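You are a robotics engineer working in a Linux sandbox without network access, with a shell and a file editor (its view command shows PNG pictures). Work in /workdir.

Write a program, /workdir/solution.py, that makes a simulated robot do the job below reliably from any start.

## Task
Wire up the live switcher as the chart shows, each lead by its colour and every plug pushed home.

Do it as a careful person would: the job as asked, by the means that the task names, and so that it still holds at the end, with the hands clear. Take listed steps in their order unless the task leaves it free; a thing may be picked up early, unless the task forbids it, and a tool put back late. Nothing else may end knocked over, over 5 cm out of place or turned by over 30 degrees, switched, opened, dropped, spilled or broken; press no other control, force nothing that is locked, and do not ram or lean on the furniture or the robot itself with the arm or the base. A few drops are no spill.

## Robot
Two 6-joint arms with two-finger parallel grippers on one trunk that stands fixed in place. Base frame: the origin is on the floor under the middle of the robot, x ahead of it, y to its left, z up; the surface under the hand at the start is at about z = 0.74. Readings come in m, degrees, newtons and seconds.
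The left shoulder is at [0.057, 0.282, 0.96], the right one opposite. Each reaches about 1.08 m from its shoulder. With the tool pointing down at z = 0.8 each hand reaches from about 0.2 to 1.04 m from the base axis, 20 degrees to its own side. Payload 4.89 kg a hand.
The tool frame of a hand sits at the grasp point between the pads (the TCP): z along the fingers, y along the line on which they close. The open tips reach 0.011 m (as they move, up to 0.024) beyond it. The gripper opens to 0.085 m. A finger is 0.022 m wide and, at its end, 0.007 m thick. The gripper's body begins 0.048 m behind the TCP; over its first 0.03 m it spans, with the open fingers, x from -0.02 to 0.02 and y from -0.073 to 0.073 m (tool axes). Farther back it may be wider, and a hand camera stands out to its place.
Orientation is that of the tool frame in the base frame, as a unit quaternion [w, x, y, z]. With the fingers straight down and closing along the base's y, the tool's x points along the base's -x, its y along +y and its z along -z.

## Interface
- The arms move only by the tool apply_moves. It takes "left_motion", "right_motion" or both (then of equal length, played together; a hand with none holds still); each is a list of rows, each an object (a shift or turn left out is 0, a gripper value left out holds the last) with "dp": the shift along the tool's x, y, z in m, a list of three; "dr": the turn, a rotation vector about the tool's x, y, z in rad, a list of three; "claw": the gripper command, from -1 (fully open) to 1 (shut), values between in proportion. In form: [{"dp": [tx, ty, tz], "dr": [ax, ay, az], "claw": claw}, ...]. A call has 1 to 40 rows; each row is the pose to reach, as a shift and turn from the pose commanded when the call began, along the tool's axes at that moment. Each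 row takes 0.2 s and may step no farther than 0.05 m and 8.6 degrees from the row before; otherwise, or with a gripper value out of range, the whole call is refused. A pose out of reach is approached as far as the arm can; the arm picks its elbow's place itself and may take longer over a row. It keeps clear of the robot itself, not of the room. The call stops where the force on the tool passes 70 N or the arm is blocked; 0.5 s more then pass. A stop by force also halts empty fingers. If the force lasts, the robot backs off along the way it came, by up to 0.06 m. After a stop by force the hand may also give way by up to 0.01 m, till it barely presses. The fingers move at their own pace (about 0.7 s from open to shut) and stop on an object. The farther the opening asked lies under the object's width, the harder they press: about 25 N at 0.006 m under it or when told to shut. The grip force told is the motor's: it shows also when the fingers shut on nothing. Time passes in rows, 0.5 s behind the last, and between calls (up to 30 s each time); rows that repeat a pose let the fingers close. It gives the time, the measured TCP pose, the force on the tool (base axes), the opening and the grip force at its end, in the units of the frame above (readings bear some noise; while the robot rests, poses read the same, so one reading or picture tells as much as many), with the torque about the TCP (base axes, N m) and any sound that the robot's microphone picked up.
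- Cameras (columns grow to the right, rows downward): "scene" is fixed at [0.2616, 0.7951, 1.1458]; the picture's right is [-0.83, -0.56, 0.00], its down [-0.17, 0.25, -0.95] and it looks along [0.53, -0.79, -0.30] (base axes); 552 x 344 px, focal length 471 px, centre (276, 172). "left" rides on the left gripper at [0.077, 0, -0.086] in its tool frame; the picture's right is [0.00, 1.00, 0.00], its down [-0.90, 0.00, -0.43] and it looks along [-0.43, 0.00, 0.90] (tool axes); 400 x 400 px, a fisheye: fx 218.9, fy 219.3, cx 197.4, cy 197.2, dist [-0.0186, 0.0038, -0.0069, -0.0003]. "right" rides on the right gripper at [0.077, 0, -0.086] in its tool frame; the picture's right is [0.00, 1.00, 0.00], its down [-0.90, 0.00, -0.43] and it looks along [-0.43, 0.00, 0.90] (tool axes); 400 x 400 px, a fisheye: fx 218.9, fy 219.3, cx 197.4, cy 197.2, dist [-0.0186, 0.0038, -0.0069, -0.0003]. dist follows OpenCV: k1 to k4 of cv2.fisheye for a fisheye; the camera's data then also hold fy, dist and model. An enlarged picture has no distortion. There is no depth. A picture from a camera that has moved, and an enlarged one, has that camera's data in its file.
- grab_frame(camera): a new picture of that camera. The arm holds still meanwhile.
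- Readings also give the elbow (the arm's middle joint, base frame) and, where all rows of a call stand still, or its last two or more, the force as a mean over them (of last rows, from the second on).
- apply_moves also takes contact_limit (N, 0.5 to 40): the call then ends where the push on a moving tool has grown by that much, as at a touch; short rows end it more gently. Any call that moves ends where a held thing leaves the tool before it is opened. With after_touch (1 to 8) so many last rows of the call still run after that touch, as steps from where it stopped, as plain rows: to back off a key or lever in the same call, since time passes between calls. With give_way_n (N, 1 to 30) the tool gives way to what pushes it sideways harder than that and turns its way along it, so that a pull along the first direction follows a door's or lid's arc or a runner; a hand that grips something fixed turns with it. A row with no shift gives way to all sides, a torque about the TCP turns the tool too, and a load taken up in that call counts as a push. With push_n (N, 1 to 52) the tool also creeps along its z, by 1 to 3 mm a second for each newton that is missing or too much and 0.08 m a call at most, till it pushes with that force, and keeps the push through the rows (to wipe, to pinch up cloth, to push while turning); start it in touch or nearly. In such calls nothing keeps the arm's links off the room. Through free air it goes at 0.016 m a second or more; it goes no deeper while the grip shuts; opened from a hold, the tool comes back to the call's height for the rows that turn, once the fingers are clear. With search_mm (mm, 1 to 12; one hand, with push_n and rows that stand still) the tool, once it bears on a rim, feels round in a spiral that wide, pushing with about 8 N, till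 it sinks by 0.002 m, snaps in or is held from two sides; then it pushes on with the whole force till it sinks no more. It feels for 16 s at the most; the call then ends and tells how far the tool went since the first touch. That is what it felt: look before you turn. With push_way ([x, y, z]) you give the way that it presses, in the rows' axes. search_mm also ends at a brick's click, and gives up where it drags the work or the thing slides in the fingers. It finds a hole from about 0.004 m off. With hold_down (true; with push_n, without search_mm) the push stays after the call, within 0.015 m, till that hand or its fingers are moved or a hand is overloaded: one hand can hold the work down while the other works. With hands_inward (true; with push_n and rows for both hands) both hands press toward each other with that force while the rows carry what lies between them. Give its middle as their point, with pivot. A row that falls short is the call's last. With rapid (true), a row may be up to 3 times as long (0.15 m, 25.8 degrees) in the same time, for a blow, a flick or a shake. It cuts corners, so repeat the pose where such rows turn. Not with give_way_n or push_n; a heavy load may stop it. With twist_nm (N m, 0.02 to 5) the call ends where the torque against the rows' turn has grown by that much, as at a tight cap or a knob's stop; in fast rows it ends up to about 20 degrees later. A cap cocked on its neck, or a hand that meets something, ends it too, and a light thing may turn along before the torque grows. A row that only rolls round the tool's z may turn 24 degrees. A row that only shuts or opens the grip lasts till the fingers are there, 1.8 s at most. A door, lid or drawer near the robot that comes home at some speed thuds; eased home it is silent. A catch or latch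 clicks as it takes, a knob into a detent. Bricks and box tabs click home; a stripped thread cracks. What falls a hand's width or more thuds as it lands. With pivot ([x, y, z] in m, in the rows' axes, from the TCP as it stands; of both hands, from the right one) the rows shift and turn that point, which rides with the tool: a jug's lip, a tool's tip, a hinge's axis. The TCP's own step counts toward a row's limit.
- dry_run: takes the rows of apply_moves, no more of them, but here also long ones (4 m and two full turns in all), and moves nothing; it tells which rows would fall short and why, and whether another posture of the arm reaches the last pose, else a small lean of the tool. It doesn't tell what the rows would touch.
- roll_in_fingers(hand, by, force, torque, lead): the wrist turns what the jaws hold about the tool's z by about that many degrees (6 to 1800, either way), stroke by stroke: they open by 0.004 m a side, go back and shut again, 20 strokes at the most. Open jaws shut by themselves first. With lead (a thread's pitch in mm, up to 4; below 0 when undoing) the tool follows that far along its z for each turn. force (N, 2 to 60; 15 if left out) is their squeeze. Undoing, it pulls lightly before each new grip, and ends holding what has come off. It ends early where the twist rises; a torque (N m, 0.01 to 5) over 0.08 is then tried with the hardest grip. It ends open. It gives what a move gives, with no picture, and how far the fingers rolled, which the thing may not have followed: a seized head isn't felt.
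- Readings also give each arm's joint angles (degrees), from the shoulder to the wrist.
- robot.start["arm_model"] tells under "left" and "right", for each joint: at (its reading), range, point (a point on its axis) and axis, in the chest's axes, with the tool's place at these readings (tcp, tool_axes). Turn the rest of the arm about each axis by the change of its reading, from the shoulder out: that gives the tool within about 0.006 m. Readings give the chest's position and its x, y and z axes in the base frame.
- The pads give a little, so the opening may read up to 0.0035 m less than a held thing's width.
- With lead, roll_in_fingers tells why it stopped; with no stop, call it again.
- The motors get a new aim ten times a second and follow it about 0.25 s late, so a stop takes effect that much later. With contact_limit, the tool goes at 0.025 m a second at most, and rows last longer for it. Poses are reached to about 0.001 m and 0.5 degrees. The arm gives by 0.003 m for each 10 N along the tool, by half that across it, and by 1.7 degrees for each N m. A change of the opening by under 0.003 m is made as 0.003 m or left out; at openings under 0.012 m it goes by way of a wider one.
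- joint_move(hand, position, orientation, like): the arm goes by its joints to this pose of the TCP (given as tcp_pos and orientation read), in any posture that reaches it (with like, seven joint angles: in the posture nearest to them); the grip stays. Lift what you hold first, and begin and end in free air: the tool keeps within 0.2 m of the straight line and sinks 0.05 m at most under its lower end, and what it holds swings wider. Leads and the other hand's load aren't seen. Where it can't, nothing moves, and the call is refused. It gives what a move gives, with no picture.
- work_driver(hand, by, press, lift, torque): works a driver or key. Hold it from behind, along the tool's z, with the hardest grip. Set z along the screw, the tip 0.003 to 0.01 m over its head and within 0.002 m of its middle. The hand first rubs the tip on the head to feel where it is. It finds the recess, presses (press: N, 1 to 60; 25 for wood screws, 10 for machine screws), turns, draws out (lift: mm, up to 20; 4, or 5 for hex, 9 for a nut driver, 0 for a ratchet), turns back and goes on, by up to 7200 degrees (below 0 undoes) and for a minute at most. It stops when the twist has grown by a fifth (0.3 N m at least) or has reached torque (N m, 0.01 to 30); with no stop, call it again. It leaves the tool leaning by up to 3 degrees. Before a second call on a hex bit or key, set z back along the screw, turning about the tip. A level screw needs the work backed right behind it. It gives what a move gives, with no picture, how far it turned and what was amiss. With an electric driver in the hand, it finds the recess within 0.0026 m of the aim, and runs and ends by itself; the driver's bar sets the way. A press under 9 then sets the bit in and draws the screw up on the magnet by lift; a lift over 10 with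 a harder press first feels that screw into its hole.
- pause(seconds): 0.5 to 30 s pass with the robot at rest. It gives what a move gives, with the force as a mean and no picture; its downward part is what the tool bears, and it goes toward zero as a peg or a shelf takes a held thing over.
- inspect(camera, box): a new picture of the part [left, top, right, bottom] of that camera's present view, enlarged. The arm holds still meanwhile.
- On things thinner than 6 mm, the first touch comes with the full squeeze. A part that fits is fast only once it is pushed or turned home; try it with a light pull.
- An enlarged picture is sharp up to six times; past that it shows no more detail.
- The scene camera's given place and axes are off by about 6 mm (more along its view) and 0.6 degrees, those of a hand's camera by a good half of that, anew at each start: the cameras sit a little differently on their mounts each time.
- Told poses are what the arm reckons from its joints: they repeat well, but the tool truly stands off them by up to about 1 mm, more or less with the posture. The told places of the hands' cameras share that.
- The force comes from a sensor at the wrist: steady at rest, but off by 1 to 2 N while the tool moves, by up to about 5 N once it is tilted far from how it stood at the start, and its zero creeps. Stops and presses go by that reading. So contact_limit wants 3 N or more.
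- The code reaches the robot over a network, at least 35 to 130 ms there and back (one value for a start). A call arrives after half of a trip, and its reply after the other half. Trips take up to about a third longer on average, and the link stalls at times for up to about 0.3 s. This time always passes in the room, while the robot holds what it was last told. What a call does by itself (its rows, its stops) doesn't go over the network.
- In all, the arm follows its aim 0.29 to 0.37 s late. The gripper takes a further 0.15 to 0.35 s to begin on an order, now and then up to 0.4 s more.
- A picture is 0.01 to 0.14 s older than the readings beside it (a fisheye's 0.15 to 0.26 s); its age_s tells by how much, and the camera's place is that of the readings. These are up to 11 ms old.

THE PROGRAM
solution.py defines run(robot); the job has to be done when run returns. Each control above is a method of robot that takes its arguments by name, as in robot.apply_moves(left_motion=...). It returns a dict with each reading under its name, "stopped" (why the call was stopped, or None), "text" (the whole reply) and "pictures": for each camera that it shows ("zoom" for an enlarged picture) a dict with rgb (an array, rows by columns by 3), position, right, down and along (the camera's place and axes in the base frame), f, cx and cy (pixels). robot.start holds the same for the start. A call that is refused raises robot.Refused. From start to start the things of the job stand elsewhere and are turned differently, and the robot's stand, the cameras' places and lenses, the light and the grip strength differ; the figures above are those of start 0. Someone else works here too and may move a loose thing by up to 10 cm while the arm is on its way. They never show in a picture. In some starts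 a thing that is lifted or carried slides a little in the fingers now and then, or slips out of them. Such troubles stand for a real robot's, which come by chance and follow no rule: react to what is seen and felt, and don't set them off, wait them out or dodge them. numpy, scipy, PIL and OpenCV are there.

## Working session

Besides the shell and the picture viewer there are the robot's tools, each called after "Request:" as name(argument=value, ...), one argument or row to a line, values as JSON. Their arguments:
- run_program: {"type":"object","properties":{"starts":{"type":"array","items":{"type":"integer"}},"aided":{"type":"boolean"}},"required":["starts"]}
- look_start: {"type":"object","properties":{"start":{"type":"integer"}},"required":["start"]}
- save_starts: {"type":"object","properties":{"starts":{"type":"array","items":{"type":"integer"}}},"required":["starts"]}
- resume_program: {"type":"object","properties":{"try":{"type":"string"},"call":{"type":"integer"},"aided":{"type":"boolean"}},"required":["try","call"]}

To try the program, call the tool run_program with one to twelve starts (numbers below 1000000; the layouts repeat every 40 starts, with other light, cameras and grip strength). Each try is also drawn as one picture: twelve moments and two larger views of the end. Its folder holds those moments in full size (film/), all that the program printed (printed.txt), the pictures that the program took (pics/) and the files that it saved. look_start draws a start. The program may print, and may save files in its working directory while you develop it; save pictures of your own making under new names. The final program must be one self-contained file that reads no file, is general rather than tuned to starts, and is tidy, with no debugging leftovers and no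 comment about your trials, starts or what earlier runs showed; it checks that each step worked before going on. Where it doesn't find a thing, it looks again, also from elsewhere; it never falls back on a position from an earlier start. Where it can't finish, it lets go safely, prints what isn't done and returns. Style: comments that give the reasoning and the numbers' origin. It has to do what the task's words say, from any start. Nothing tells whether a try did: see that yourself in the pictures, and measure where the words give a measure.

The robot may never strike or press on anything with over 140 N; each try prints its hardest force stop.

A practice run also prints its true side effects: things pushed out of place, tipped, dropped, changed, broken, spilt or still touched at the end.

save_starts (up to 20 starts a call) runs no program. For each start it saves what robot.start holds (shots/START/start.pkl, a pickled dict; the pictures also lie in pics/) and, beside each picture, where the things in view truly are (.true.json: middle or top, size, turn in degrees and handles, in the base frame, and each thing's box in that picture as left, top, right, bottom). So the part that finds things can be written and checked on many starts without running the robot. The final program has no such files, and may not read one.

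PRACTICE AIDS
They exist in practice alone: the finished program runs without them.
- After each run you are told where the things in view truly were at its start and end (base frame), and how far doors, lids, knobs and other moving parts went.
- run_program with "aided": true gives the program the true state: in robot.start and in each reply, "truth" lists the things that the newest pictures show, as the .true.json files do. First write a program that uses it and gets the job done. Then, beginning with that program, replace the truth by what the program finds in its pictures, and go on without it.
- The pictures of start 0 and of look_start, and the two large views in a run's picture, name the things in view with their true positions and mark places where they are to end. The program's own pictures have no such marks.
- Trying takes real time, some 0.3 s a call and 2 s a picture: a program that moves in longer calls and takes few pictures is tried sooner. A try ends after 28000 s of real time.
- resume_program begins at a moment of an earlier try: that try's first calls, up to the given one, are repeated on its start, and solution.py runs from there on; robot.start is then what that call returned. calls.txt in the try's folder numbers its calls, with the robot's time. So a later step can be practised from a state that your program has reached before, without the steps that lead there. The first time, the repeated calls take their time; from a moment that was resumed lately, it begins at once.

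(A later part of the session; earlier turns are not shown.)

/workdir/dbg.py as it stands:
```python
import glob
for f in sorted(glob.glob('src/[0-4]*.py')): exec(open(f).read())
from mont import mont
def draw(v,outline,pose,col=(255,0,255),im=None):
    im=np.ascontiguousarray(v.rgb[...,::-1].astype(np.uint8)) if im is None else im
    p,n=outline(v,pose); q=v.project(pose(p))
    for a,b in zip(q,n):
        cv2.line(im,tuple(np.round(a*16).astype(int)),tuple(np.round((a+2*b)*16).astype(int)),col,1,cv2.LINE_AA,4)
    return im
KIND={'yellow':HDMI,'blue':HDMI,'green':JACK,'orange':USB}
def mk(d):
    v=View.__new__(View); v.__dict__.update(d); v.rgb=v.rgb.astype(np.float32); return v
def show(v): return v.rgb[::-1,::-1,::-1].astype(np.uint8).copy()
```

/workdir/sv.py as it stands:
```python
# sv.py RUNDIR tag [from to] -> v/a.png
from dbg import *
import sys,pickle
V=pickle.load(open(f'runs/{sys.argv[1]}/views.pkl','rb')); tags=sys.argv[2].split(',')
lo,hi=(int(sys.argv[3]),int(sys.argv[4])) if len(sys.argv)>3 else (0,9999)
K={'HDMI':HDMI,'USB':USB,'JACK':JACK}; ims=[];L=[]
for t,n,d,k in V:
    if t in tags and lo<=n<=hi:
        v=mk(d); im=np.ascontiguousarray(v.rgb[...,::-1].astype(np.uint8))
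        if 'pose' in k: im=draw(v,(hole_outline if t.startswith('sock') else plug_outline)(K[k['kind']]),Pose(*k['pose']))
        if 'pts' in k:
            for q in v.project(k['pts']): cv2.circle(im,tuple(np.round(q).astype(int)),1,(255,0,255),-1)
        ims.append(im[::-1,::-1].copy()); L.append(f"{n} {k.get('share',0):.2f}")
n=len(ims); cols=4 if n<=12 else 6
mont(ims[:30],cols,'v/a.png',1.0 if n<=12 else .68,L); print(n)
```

```bash
cd /workdir && grep -v 'socket \|touch\|sockets ' runs/027_start5025/log.txt | cut -c1-210 | sed -n '4,$p' | awk '/CHOOSE orange/{f=1} f' | grep -v "push_n': 20.*snap" | head -90
```

```text
[88 t=105] CHOOSE orange SWITCHER USB (0.7842 -0.0352 0.7443) y-21.1 p0.3 r-2.4
[94 t=124]   pinched right 1.8 above, gap 0.0167 (0.7791 -0.0330 0.7671) y158.5 p15.1 r179.8
[96 t=134]   held 0.98 mid (0.7946 -0.0776 0.7812) y0.9 p-0.9 r-0.1 chg [-0.7 -0.3  1.4] 1deg TRUE [0.794, -0.077, 0.781] y1 tilt91
[99 t=135]   held 0.95 mid (0.8024 -0.0766 0.7800) y1.0 p-0.4 r0.1 chg [-0.6 -0.3  1.3] 1deg TRUE [0.802, -0.076, 0.78] y1 tilt91
[106 t=150]   PLUGGED SWITCHER USB (0.8515 -0.0758 0.7800) [11.5  0.2 -0.3] 0.9deg
[119 t=161] survey y 0.772 0.083 -6, 0.811 0.473 -6; o 0.684 -0.275 -42; g 0.764 0.346 12; b 0.754 0.011 9, 0.801 -0.366 12
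[119 t=161] CHOOSE blue SWITCHER OUT (0.7543 0.0111 0.7452) y8.8 p-0.1 r1.5
[126 t=184]   pinched right 1.9 above, gap 0.02 (0.7488 0.0098 0.7672) y-171.1 p15.2 r179.8
[129 t=192]   held 0.93 mid (0.7953 -0.0354 0.7804) y0.7 p0.2 r-0.4 chg [-0.4 -0.3  0.5] 0deg TRUE [0.794, -0.035, 0.781] y0 tilt90
[131 t=194]   held 0.96 mid (0.8028 -0.0345 0.7791) y0.6 p-0.1 r0.1 chg [-0.4 -0.3  0.5] 0deg TRUE [0.802, -0.034, 0.78] y0 tilt90
[138 t=209]   PLUGGED SWITCHER OUT (0.8520 -0.0335 0.7800) [10.5  0.6 -0.1] 0.8deg
[150 t=221] survey y 0.810 0.473 -6, 0.772 0.084 -6; o 0.684 -0.276 -41; g 0.764 0.346 12; b 0.801 -0.366 12
[150 t=221] CHOOSE yellow SWITCHER CAM 2 (0.7715 0.0837 0.7445) y-6.1 p0.6 r1.7
[157 t=241]   pinched left 1.1 above, gap 0.02 (0.7650 0.0855 0.7664) y174.4 p15.1 r180.0
[160 t=250]   held 0.97 mid (0.7916 0.0090 0.7809) y-0.7 p0.0 r-0.1 chg [-0.3  0.1  0.9] 0deg TRUE [0.791, 0.009, 0.781] y-1 tilt91
[163 t=253]   held 0.90 mid (0.8023 0.0085 0.7798) y-0.7 p0.1 r-0.1 chg [-0.4  0.1  1. ] 0deg TRUE [0.802, 0.009, 0.78] y-1 tilt91
[170 t=268]   PLUGGED SWITCHER CAM 2 (0.8513 0.0082 0.7800) [10.9 -0.3 -0.4] 0.8deg
[180 t=280] survey y 0.798 0.444 24; o 0.685 -0.276 -41; g 0.764 0.346 12; b 0.802 -0.366 12
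[180 t=280] CHOOSE green MICROPHONE OUT (0.7636 0.3463 0.7464) y12.2 p-1.2 r0.0
[187 t=298]   pinched left 1.7 above, gap 0.0135 (0.7571 0.3448 0.7670) y-167.6 p14.8 r180.0
[190 t=308]   held 1.00 mid (0.7585 0.2219 0.7805) y-1.1 p-0.0 r0.0 chg [-0.2 -0.   0.6] 0deg TRUE [0.758, 0.222, 0.78] y-1 tilt88
[192 t=310]   held 1.00 mid (0.7671 0.2230 0.7803) y-1.2 p0.0 r0.0 chg [-0.3 -0.   0.7] 0deg TRUE [0.767, 0.223, 0.78] y-1 tilt88
[199 t=325]   call {'push_n': 20} [0.7932, 0.2217, 0.8012] [-14.0, 2.8, 5.4] None []
[200 t=328]   call {'push_n': 26} [0.8123, 0.2216, 0.8001] [-8.1, 0.4, 1.8] None ['heard: snap']
[200 t=328]   PLUGGED MICROPHONE OUT (0.8346 0.2213 0.7800) [39.7 -0.4 -0.5] 0.7deg
[210 t=339] survey y 0.796 0.442 24; o 0.685 -0.276 -41; b 0.802 -0.366 12
[210 t=339] CHOOSE orange RECORDER USB (0.6848 -0.2757 0.7444) y-41.4 p0.8 r-0.4
[214 t=353] TROUBLE the fingers met something 0.005 m above the desk
[244 t=382] survey y 0.796 0.442 24; o 0.685 -0.276 -42; b 0.801 -0.367 12
[244 t=382] CHOOSE orange RECORDER USB (0.6848 -0.2761 0.7443) y-41.7 p0.9 r-0.3
[249 t=396] TROUBLE the fingers met something 0.005 m above the desk
[276 t=424] survey y 0.796 0.442 24; o 0.685 -0.276 -42; b 0.802 -0.367 12
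[276 t=424] CHOOSE blue MONITOR IN (0.8017 -0.3666 0.7444) y12.4 p0.2 r-0.1
[282 t=441]   pinched right 1.5 above, gap 0.02 (0.7917 -0.3670 0.7668) y-167.5 p15.0 r179.9
[284 t=450]   held 0.90 mid (0.7952 -0.3224 0.7800) y0.9 p-0.0 r-0.2 chg [-0.4 -0.4  0.2] 0deg TRUE [0.795, -0.322, 0.78] y1 tilt90
[286 t=452]   held 0.93 mid (0.8015 -0.3212 0.7802) y0.5 p-0.2 r0.3 chg [-0.5 -0.4  0.2] 1deg TRUE [0.801, -0.32, 0.78] y0 tilt91
[293 t=467]   PLUGGED MONITOR IN (0.8514 -0.3212 0.7800) [12.3 -0.2 -0.6] 1.2deg
[303 t=478] survey y 0.796 0.442 24; o 0.681 -0.269 -40
[303 t=478] CHOOSE orange RECORDER USB (0.6810 -0.2686 0.7443) y-39.8 p0.8 r-0.3
[303 t=478] PULL CLEAR
[313 t=501]   pinched right 2.1 above, gap 0.0041 (0.7040 -0.1414 0.7674) y-130.1 p14.9 r179.9
[319 t=519]   call {} [0.7105, 0.2793, 0.96] [0.6, -0.4, 0.8] stopped in row 5 (right hand): the held thing left the tool; the commanded pose is now the measured one ['heard: pop', 'stopped in row 5 (right hand
[319 t=519] TROUBLE the left hand was stopped in row 5 (right hand): the held thing left the tool
[338 t=551]   check yellow 1.00 [ 0.4  0.1 -1. ] plug -0.1 face 0.0
[341 t=561]   check orange 0.00 [0. 0. 0.] plug 0.0 face 0.5
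[344 t=564]   check orange 0.00 [0. 0. 0.] plug 0.0 face 0.5
[347 t=573]   check green 0.97 [-1.3 -0.5 -0.2] plug 0.5 face 0.0
[350 t=577]   check green 0.98 [ 0.6  0.1 -1. ] plug -0.9 face -1.0
[353 t=581]   check blue 0.99 [ 0.7 -0.4 -0.8] plug 0.5 face 0.5
[356 t=590]   check blue 0.99 [ 0.4 -0.2 -0.8] plug -0.3 face 0.5
[364 t=598] survey y 0.796 0.442 24; o 0.809 -0.039 -7, 0.712 -0.211 -29
[364 t=598] CHOOSE orange SWITCHER USB (0.8089 -0.0388 0.7444) y-6.9 p1.3 r-2.9
[364 t=598] PULL CLEAR
[371 t=618] TROUBLE the fingers met something 0.006 m above the desk
[399 t=651] survey y 0.796 0.442 24; o 0.810 -0.039 -8, 0.711 -0.211 -28
[399 t=651] CHOOSE orange SWITCHER USB (0.8102 -0.0395 0.7440) y-8.1 p1.1 r-3.2
[399 t=651] PULL CLEAR
[404 t=663] TROUBLE the orange cord can't be taken either
[430 t=693] survey y 0.796 0.442 24; o 0.810 -0.040 -8, 0.711 -0.211 -28
[430 t=693] CHOOSE orange SWITCHER USB (0.8100 -0.0399 0.7442) y-8.1 p1.1 r-3.2
[430 t=693] PULL CLEAR
[435 t=704] TROUBLE the orange cord can't be taken either
[459 t=735] survey y 0.796 0.442 24; o 0.810 -0.039 -8, 0.711 -0.211 -28
[459 t=735] CHOOSE orange SWITCHER USB (0.8103 -0.0392 0.7441) y-8.1 p1.0 r-2.9
[459 t=735] PULL CLEAR
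[464 t=746] TROUBLE the orange cord can't be taken either
[491 t=776] survey y 0.796 0.441 24; o 0.810 -0.040 -8, 0.711 -0.211 -28
[491 t=776] CHOOSE orange SWITCHER USB (0.8101 -0.0398 0.7443) y-8.2 p1.0 r-3.6
[491 t=776] PULL CLEAR
[496 t=788] TROUBLE the orange cord can't be taken either
[521 t=818] survey y 0.796 0.441 24; o 0.810 -0.039 -8, 0.712 -0.211 -28
[521 t=818] CHOOSE orange SWITCHER USB (0.8104 -0.0395 0.7443) y-8.0 p1.1 r-3.1
[521 t=818] PULL CLEAR
[526 t=829] TROUBLE the orange cord can't be taken either
[550 t=859] survey y 0.796 0.442 24; o 0.810 -0.039 -8, 0.712 -0.211 -28
[550 t=859] CHOOSE orange SWITCHER USB (0.8105 -0.0394 0.7440) y-8.3 p0.8 r-3.3
[550 t=859] PULL CLEAR
[555 t=871] TROUBLE the orange cord can't be taken either
[580 t=901] survey y 0.796 0.442 24; o 0.810 -0.040 -8, 0.711 -0.211 -28
[580 t=901] CHOOSE orange SWITCHER USB (0.8103 -0.0395 0.7442) y-8.1 p1.1 r-3.4
[580 t=901] PULL CLEAR
[585 t=912] TROUBLE the orange cord can't be taken either
[608 t=942] survey y 0.796 0.442 24; o 0.810 -0.040 -8, 0.711 -0.211 -28
[608 t=942] CHOOSE orange SWITCHER USB (0.8099 -0.0398 0.7443) y-8.1 p1.0 r-3.4
[608 t=942] PULL CLEAR
[613 t=954] TROUBLE the orange cord can't be taken either
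[636 t=984] survey y 0.796 0.442 24; o 0.810 -0.040 -8, 0.711 -0.211 -28
[636 t=984] CHOOSE orange SWITCHER USB (0.8101 -0.0398 0.7441) y-8.2 p1.0 r-3.5
[636 t=984] PULL CLEAR
[641 t=995] TROUBLE the orange cord can't be taken either
```

View /workdir/runs/027_start5025/film.png

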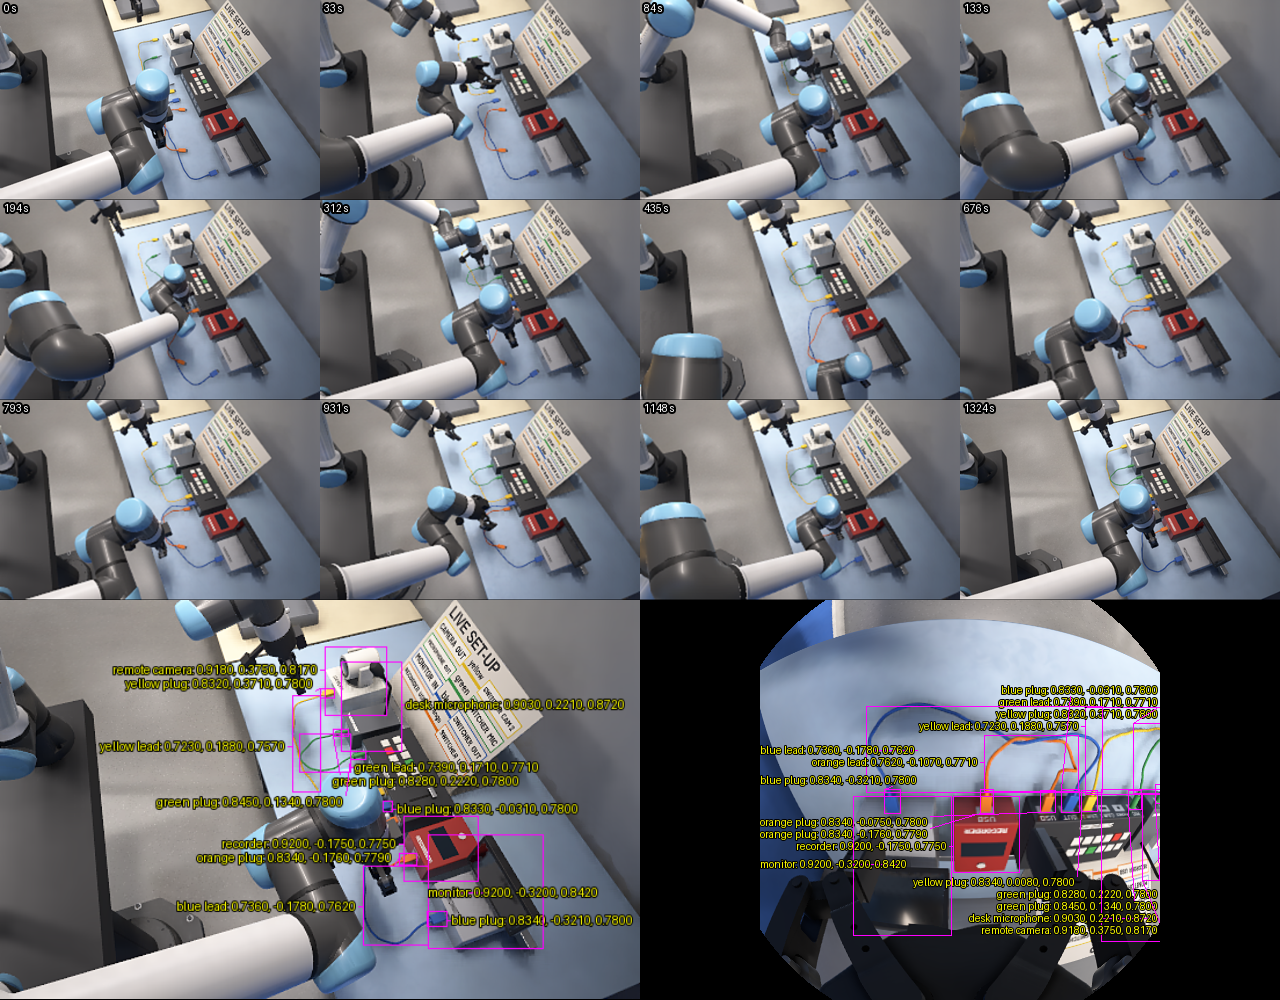

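```bash
cd /workdir && sed -n '308,324p' runs/027_start5025/calls.txt | cut -c1-400; grep -n '\[31[0-9] \|\[32[0-9] ' runs/027_start5025/log.txt | cut -c1-330; grep -v 'socket \|touch\|sockets ' runs/027_start5025/log.txt | sed -n '/\[641 /,$p' | cut -c1-200 | head -50; python3 sv.py 027_start5025 cord 303 645
```

```text
308 488.8 s inspect
309 491.4 s apply_moves
310 494.6 s apply_moves
311 497.3 s apply_moves
312 498.9 s apply_moves
313 500.7 s apply_moves
314 509.6 s apply_moves
315 511.2 s apply_moves
316 513.0 s apply_moves
317 514.8 s apply_moves
318 517.6 s apply_moves
319 519.0 s apply_moves
320 520.4 s apply_moves
321 522.5 s apply_moves
322 527.3 s apply_moves
323 530.5 s apply_moves
324 530.6 s inspect
86:[313 t=501]   pinched right 2.1 above, gap 0.0041 (0.7040 -0.1414 0.7674) y-130.1 p14.9 r179.9
87:[319 t=519]   call {} [0.7105, 0.2793, 0.96] [0.6, -0.4, 0.8] stopped in row 5 (right hand): the held thing left the tool; the commanded pose is now the measured one ['heard: pop', 'stopped in row 5 (right hand): the held thing left the tool; the commanded pose is now the measured one']
88:[319 t=519] TROUBLE the left hand was stopped in row 5 (right hand): the held thing left the tool
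[641 t=995] TROUBLE the orange cord can't be taken either
[665 t=1025] survey y 0.796 0.442 24; o 0.810 -0.040 -8, 0.711 -0.211 -28
[665 t=1025] CHOOSE yellow CAMERA OUT (0.7957 0.4416 0.7452) y23.9 p1.1 r0.1
[672 t=1042]   pinched left 0.8 above, gap 0.02 (0.7892 0.4384 0.7661) y-156.7 p15.3 r180.0
[674 t=1051]   held 0.95 mid (0.7915 0.3692 0.7807) y2.8 p-3.2 r-0.1 chg [-0.4  0.   0.1] 3deg TRUE [0.791, 0.37, 0.781] y3 tilt95
[676 t=1053]   held 0.95 mid (0.7998 0.3701 0.7803) y2.4 p0.0 r-0.0 chg [-0.6  0.   0.2] 3deg TRUE [0.8, 0.37, 0.78] y2 tilt91
[683 t=1068]   call {'push_n': 20} [0.8262, 0.3707, 0.801] [-20.9, 1.3, 4.7] None ['heard: snap']
[683 t=1068]   PLUGGED CAMERA OUT (0.8483 0.3718 0.7800) [10.9 -0.3 -0.1] 1.0deg
[692 t=1079] survey o 0.810 -0.040 -8, 0.711 -0.211 -28
[692 t=1079] CHOOSE orange SWITCHER USB (0.8101 -0.0398 0.7443) y-8.1 p1.1 r-3.5
[692 t=1079] PULL CLEAR
[702 t=1102]   pinched right 2.6 above, gap 0.0043 (0.7506 -0.0291 0.7679) y160.1 p14.9 r180.0
[714 t=1123] survey o 0.800 -0.093 -15, 0.690 -0.244 -27
[714 t=1123] CHOOSE orange RECORDER USB (0.6901 -0.2440 0.7442) y-26.9 p0.7 r0.5
[721 t=1138]   pinched right 6.2 above, gap 0.0167 (0.6828 -0.2408 0.7715) y153.4 p15.0 r-179.9
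[723 t=1148]   held 0.88 mid (0.7958 -0.1783 0.7826) y1.1 p1.2 r0.2 chg [-0.9 -0.3  2.3] 1deg TRUE [0.795, -0.178, 0.783] y1 tilt89
[725 t=1151]   held 0.88 mid (0.8028 -0.1771 0.7788) y1.2 p-0.9 r0.1 chg [-0.3 -0.2  1.7] 1deg TRUE [0.802, -0.176, 0.779] y1 tilt91
[732 t=1166]   call {'push_n': 20} [0.8288, -0.1756, 0.806] [-20.0, -1.4, 2.4] None ['heard: snap']
[732 t=1166]   PLUGGED RECORDER USB (0.8517 -0.1755 0.7800) [11.9  0.5  0.2] 1.0deg
[740 t=1177] survey o 0.810 -0.061 -9
[740 t=1177] CHOOSE orange SWITCHER USB (0.8097 -0.0608 0.7440) y-9.4 p0.3 r-9.6
[740 t=1177] PULL CLEAR
[750 t=1200]   pinched right 3.2 above, gap 0.0032 (0.7485 -0.0484 0.7679) y159.8 p35.1 r179.8
[762 t=1221] survey o 0.747 -0.121 -47
[762 t=1221] CHOOSE orange SWITCHER USB (0.7475 -0.1206 0.7500) y-47.2 p0.3 r-28.2
[769 t=1238]   pinched right 2.0 above, gap 0.0173 (0.7431 -0.1154 0.7673) y132.9 p15.1 r179.8
[771 t=1246]   held 0.88 mid (0.7968 -0.0779 0.7784) y1.0 p0.8 r-0.1 chg [ 1.  -0.3 -1. ] 0deg TRUE [0.796, -0.077, 0.778] y180 tilt90
[774 t=1248]   held 0.91 mid (0.8040 -0.0769 0.7800) y1.1 p-0.3 r-0.0 chg [ 1.  -0.3 -1. ] 0deg TRUE [0.803, -0.076, 0.78] y180 tilt91
[781 t=1263]   call {'push_n': 20} [0.827, -0.0758, 0.8022] [-19.4, -1.8, -0.8] None ['heard: snap']
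[781 t=1263]   PLUGGED SWITCHER USB (0.8514 -0.0758 0.7800) [11.   0.6 -0.4] 1.1deg
[787 t=1276]   check yellow 0.98 [ 0.6 -0.1 -1. ] plug 0.1 face 0.0
[790 t=1282]   check yellow 0.96 [ 0.9 -0.  -1.1] plug 2.6 face 2.5
[792 t=1286]   check orange 0.97 [-0.1 -0.7 -1.1] plug 1.7 face 0.5
[794 t=1290]   check orange 0.99 [ 0.7 -0.2 -0.7] plug 0.5 face 0.5
[797 t=1299]   check green 0.98 [-1.4 -0.6 -0.4] plug 0.7 face 0.0
[800 t=1302]   check green 0.99 [ 0.7  0.2 -0.9] plug -0.9 face -1.0
[803 t=1307]   check blue 0.98 [ 0.8 -0.4 -0.7] plug 0.7 face 0.5
[807 t=1316]   check blue 0.97 [-0.9  1.7 -1.1] plug -5.9 face 0.5
[809 t=1324] cpu 134
22
```

View /workdir/v/a.png

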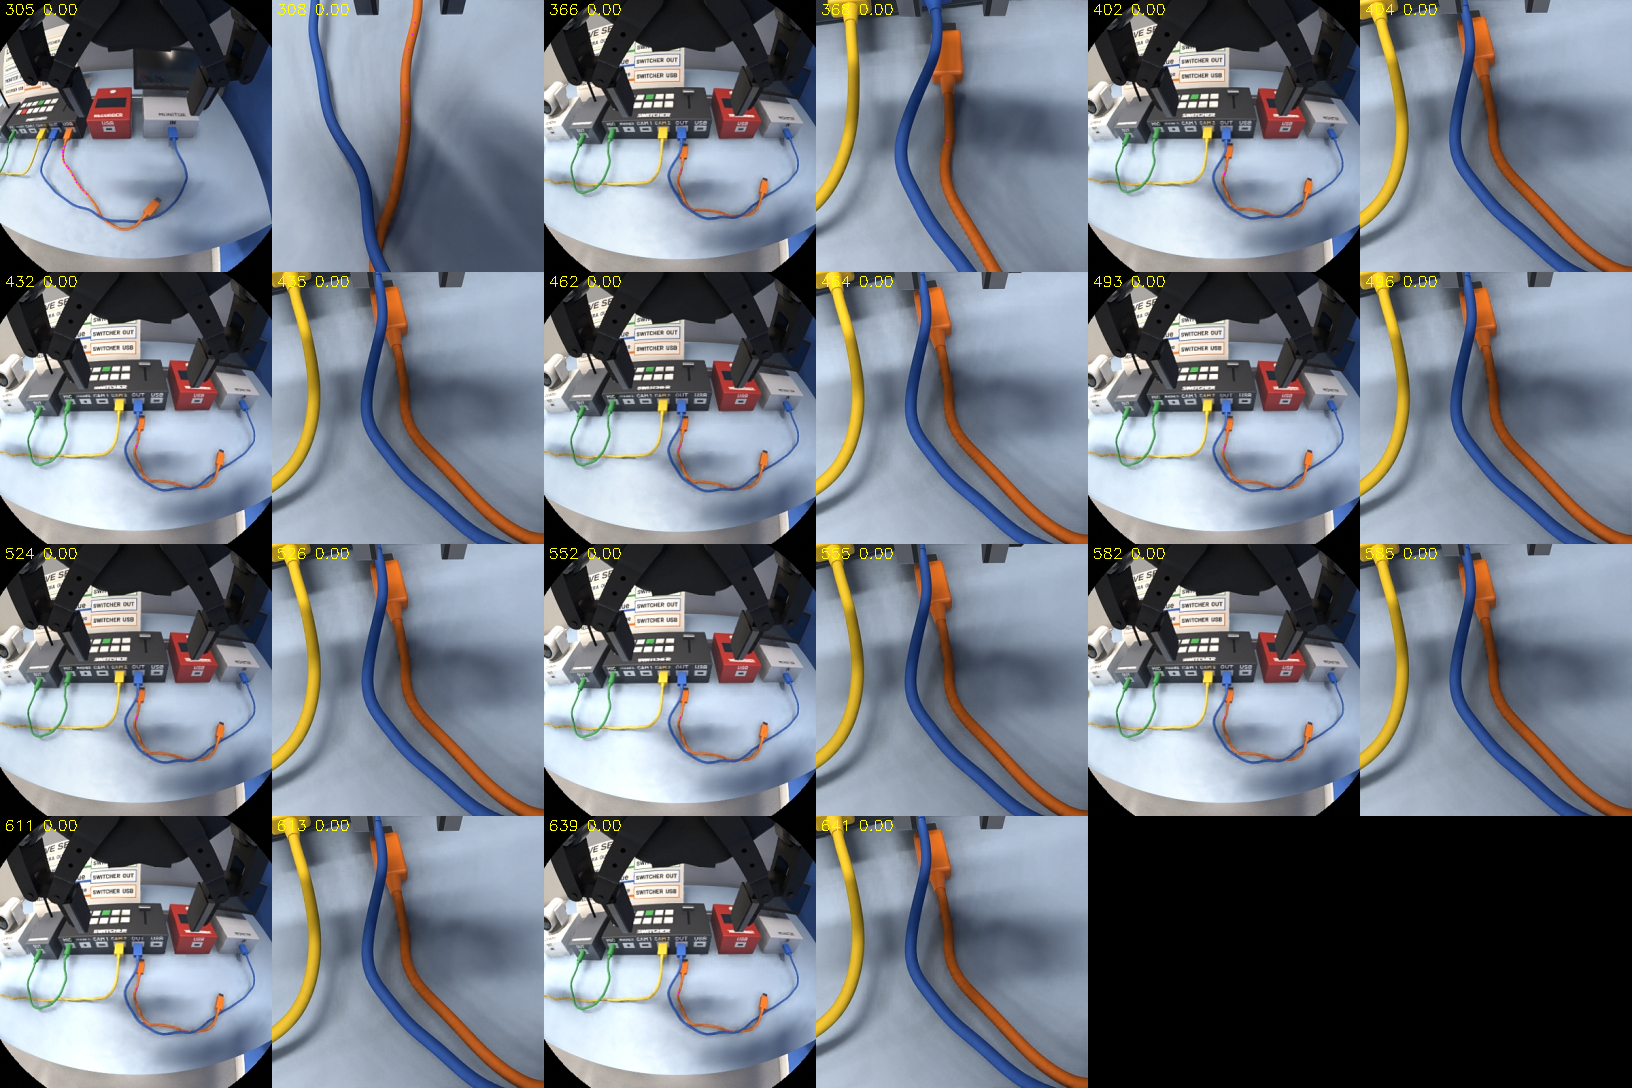

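```bash
cd /workdir && cp solution.py sol_dev.py && cat > solution.py <<'E'
def run(robot):
    s = robot.start
    print({k: s[k] for k in s if k.startswith('right_') and 'joint' not in k and 'elbow' not in k}, s.get('stopped'), [l for l in s.get('text','').splitlines() if 'heard' in l])
    robot.inspect(camera='right', box=[110, 170, 290, 350])
    robot.grab_frame(camera='right')
E
```

```text
(no output)
```

Request:
resume_program(
  try="027_start5025",
  call=314,
)

```text
start 5025: the program ran to its end; ended at 510 s after 2 calls; force stops 0; side effects: sw orange lead is still touched; picture: runs/028_start5025/film.png
truly, at the start (base frame, m): yellow lead middle [0.692, 0.289, 0.743]; yellow plug middle [0.809, 0.473, 0.746], turned -96.0 degrees; yellow plug middle [0.771, 0.085, 0.746], turned -96.0 degrees; green lead middle [0.694, 0.232, 0.743]; green plug middle [0.772, 0.336, 0.747], turned -91.0 degrees; green plug middle [0.769, 0.126, 0.747], turned -91.0 degrees; blue lead middle [0.691, -0.165, 0.744]; blue plug middle [0.774, 0.026, 0.746], turned -93.0 degrees; blue plug middle [0.796, -0.361, 0.746], turned -90.0 degrees; orange lead middle [0.684, -0.106, 0.744]; orange plug middle [0.784, -0.033, 0.745], turned -112.0 degrees; orange plug middle [0.707, -0.226, 0.746], turned -111.0 degrees; remote camera middle [0.918, 0.375, 0.817], turned -87.0 degrees; desk microphone middle [0.895, 0.221, 0.872], turned -91.0 degrees; recorder middle [0.919, -0.175, 0.775], turned -90.0 degrees; monitor middle [0.919, -0.32, 0.842], turned -90.0 degrees
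truly, at the end (base frame, m): yellow lead middle [0.727, 0.21, 0.75]; yellow plug middle [0.795, 0.442, 0.746], turned -66.0 degrees; yellow plug middle [0.834, 0.008, 0.78], turned -90.0 degrees; green lead middle [0.739, 0.172, 0.771]; green plug middle [0.828, 0.222, 0.78], turned -91.0 degrees; green plug middle [0.845, 0.134, 0.78], turned -90.0 degrees; blue lead middle [0.72, -0.154, 0.759]; blue plug middle [0.834, -0.033, 0.78], turned -91.0 degrees; blue plug middle [0.834, -0.32, 0.78], turned -90.0 degrees; orange lead middle [0.719, -0.097, 0.759]; orange plug middle [0.834, -0.074, 0.78], turned -92.0 degrees; orange plug middle [0.724, -0.208, 0.747], turned -124.0 degrees; switcher middle [0.921, 0.03, 0.78], turned -90.0 degrees; recorder middle [0.919, -0.175, 0.775], turned -90.0 degrees; desk microphone middle [0.903, 0.221, 0.872], turned -91.0 degrees; remote camera middle [0.918, 0.375, 0.817], turned -87.0 degrees
{'right_tcp_pos': [0.7029, -0.0657, 0.776], 'right_orientation': [0.092, -0.7, 0.703, 0.09], 'right_wrist_force': [0.4, 0.3, 0.2], 'right_mean force': [0.45, 0.29, 0.07], 'right_torque': [-0.08, 0.03, 0.02], 'right_finger_gap': 0.0041, 'right_grip_force': 26.2} None []
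```

Request:
resume_program(
  try="027_start5025",
  call=316,
)

```text
start 5025: the program ran to its end; ended at 513 s after 2 calls; force stops 0; side effects: sw orange lead is still touched; picture: runs/029_start5025/film.png
truly, at the start (base frame, m): yellow lead middle [0.692, 0.289, 0.743]; yellow plug middle [0.809, 0.473, 0.746], turned -96.0 degrees; yellow plug middle [0.771, 0.085, 0.746], turned -96.0 degrees; green lead middle [0.694, 0.232, 0.743]; green plug middle [0.772, 0.336, 0.747], turned -91.0 degrees; green plug middle [0.769, 0.126, 0.747], turned -91.0 degrees; blue lead middle [0.691, -0.165, 0.744]; blue plug middle [0.774, 0.026, 0.746], turned -93.0 degrees; blue plug middle [0.796, -0.361, 0.746], turned -90.0 degrees; orange lead middle [0.684, -0.106, 0.744]; orange plug middle [0.784, -0.033, 0.745], turned -112.0 degrees; orange plug middle [0.707, -0.226, 0.746], turned -111.0 degrees; remote camera middle [0.918, 0.375, 0.817], turned -87.0 degrees; desk microphone middle [0.895, 0.221, 0.872], turned -91.0 degrees; recorder middle [0.919, -0.175, 0.775], turned -90.0 degrees; monitor middle [0.919, -0.32, 0.842], turned -90.0 degrees
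truly, at the end (base frame, m): yellow lead middle [0.727, 0.21, 0.75]; yellow plug middle [0.795, 0.442, 0.746], turned -66.0 degrees; yellow plug middle [0.834, 0.008, 0.78], turned -90.0 degrees; green lead middle [0.739, 0.172, 0.771]; green plug middle [0.828, 0.222, 0.78], turned -91.0 degrees; green plug middle [0.845, 0.134, 0.78], turned -90.0 degrees; blue lead middle [0.72, -0.154, 0.759]; blue plug middle [0.834, -0.033, 0.78], turned -91.0 degrees; blue plug middle [0.834, -0.32, 0.78], turned -90.0 degrees; orange lead middle [0.719, -0.097, 0.756]; orange plug middle [0.834, -0.074, 0.78], turned -92.0 degrees; orange plug middle [0.725, -0.208, 0.747], turned -124.0 degrees; switcher middle [0.921, 0.03, 0.78], turned -90.0 degrees; recorder middle [0.919, -0.175, 0.775], turned -90.0 degrees; desk microphone middle [0.903, 0.221, 0.872], turned -91.0 degrees; remote camera middle [0.918, 0.375, 0.817], turned -87.0 degrees
{'right_tcp_pos': [0.7032, -0.0658, 0.767], 'right_orientation': [0.092, -0.7, 0.703, 0.09], 'right_wrist_force': [0.5, 0.1, 0.2], 'right_mean force': [0.68, 0.06, 0.17], 'right_torque': [-0.05, -0.02, -0.02], 'right_finger_gap': 0.0041, 'right_grip_force': 26.2} None []
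```

Request:
resume_program(
  try="027_start5025",
  call=318,
)

```text
start 5025: the program ran to its end; ended at 518 s after 2 calls; force stops 0; side effects: none; picture: runs/030_start5025/film.png
truly, at the start (base frame, m): yellow lead middle [0.692, 0.289, 0.743]; yellow plug middle [0.809, 0.473, 0.746], turned -96.0 degrees; yellow plug middle [0.771, 0.085, 0.746], turned -96.0 degrees; green lead middle [0.694, 0.232, 0.743]; green plug middle [0.772, 0.336, 0.747], turned -91.0 degrees; green plug middle [0.769, 0.126, 0.747], turned -91.0 degrees; blue lead middle [0.691, -0.165, 0.744]; blue plug middle [0.774, 0.026, 0.746], turned -93.0 degrees; blue plug middle [0.796, -0.361, 0.746], turned -90.0 degrees; orange lead middle [0.684, -0.106, 0.744]; orange plug middle [0.784, -0.033, 0.745], turned -112.0 degrees; orange plug middle [0.707, -0.226, 0.746], turned -111.0 degrees; remote camera middle [0.918, 0.375, 0.817], turned -87.0 degrees; desk microphone middle [0.895, 0.221, 0.872], turned -91.0 degrees; recorder middle [0.919, -0.175, 0.775], turned -90.0 degrees; monitor middle [0.919, -0.32, 0.842], turned -90.0 degrees
truly, at the end (base frame, m): yellow lead middle [0.727, 0.21, 0.75]; yellow plug middle [0.795, 0.442, 0.746], turned -66.0 degrees; yellow plug middle [0.834, 0.008, 0.78], turned -90.0 degrees; green lead middle [0.739, 0.172, 0.771]; green plug middle [0.828, 0.222, 0.78], turned -91.0 degrees; green plug middle [0.845, 0.134, 0.78], turned -90.0 degrees; blue lead middle [0.717, -0.149, 0.775]; blue plug middle [0.834, -0.033, 0.78], turned -91.0 degrees; blue plug middle [0.834, -0.32, 0.78], turned -90.0 degrees; orange lead middle [0.709, -0.095, 0.797]; orange plug middle [0.832, -0.072, 0.785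], turned -99.0 degrees; orange plug middle [0.716, -0.196, 0.759], turned -124.0 degrees; switcher middle [0.92, 0.03, 0.78], turned -90.0 degrees; recorder middle [0.919, -0.175, 0.775], turned -90.0 degrees; desk microphone middle [0.903, 0.221, 0.872], turned -91.0 degrees; remote camera middle [0.918, 0.375, 0.817], turned -87.0 degrees
{'right_tcp_pos': [0.6907, -0.0665, 0.8318], 'right_orientation': [0.092, -0.699, 0.704, 0.089], 'right_wrist_force': [8.9, -1.7, -4.1], 'right_mean force': [9.57, -1.78, -4.11], 'right_torque': [-0.02, 0.02, -0.16], 'right_finger_gap': 0.0157, 'right_grip_force': 5.0} None []
```

```bash
cd /workdir && ls runs/028_start5025/pics runs/030_start5025/pics; python3 - <<'E'
import cv2,glob,numpy as np
ims=[]
for r in ('029','030'):
    for f in sorted(glob.glob(f'runs/{r}_start5025/pics/*.png'))[-2:]:
        print(f); ims.append(cv2.resize(cv2.imread(f),(400,400))[::-1,::-1])
cv2.imwrite('v/a.png',np.hstack(ims))
E
```

```text
runs/028_start5025/pics:
359_zoom.json
359_zoom.png
360_right.json
360_right.png

runs/030_start5025/pics:
363_zoom.json
363_zoom.png
364_right.json
364_right.png
runs/029_start5025/pics/361_zoom.png
runs/029_start5025/pics/362_right.png
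runs/030_start5025/pics/363_zoom.png
runs/030_start5025/pics/364_right.png
```

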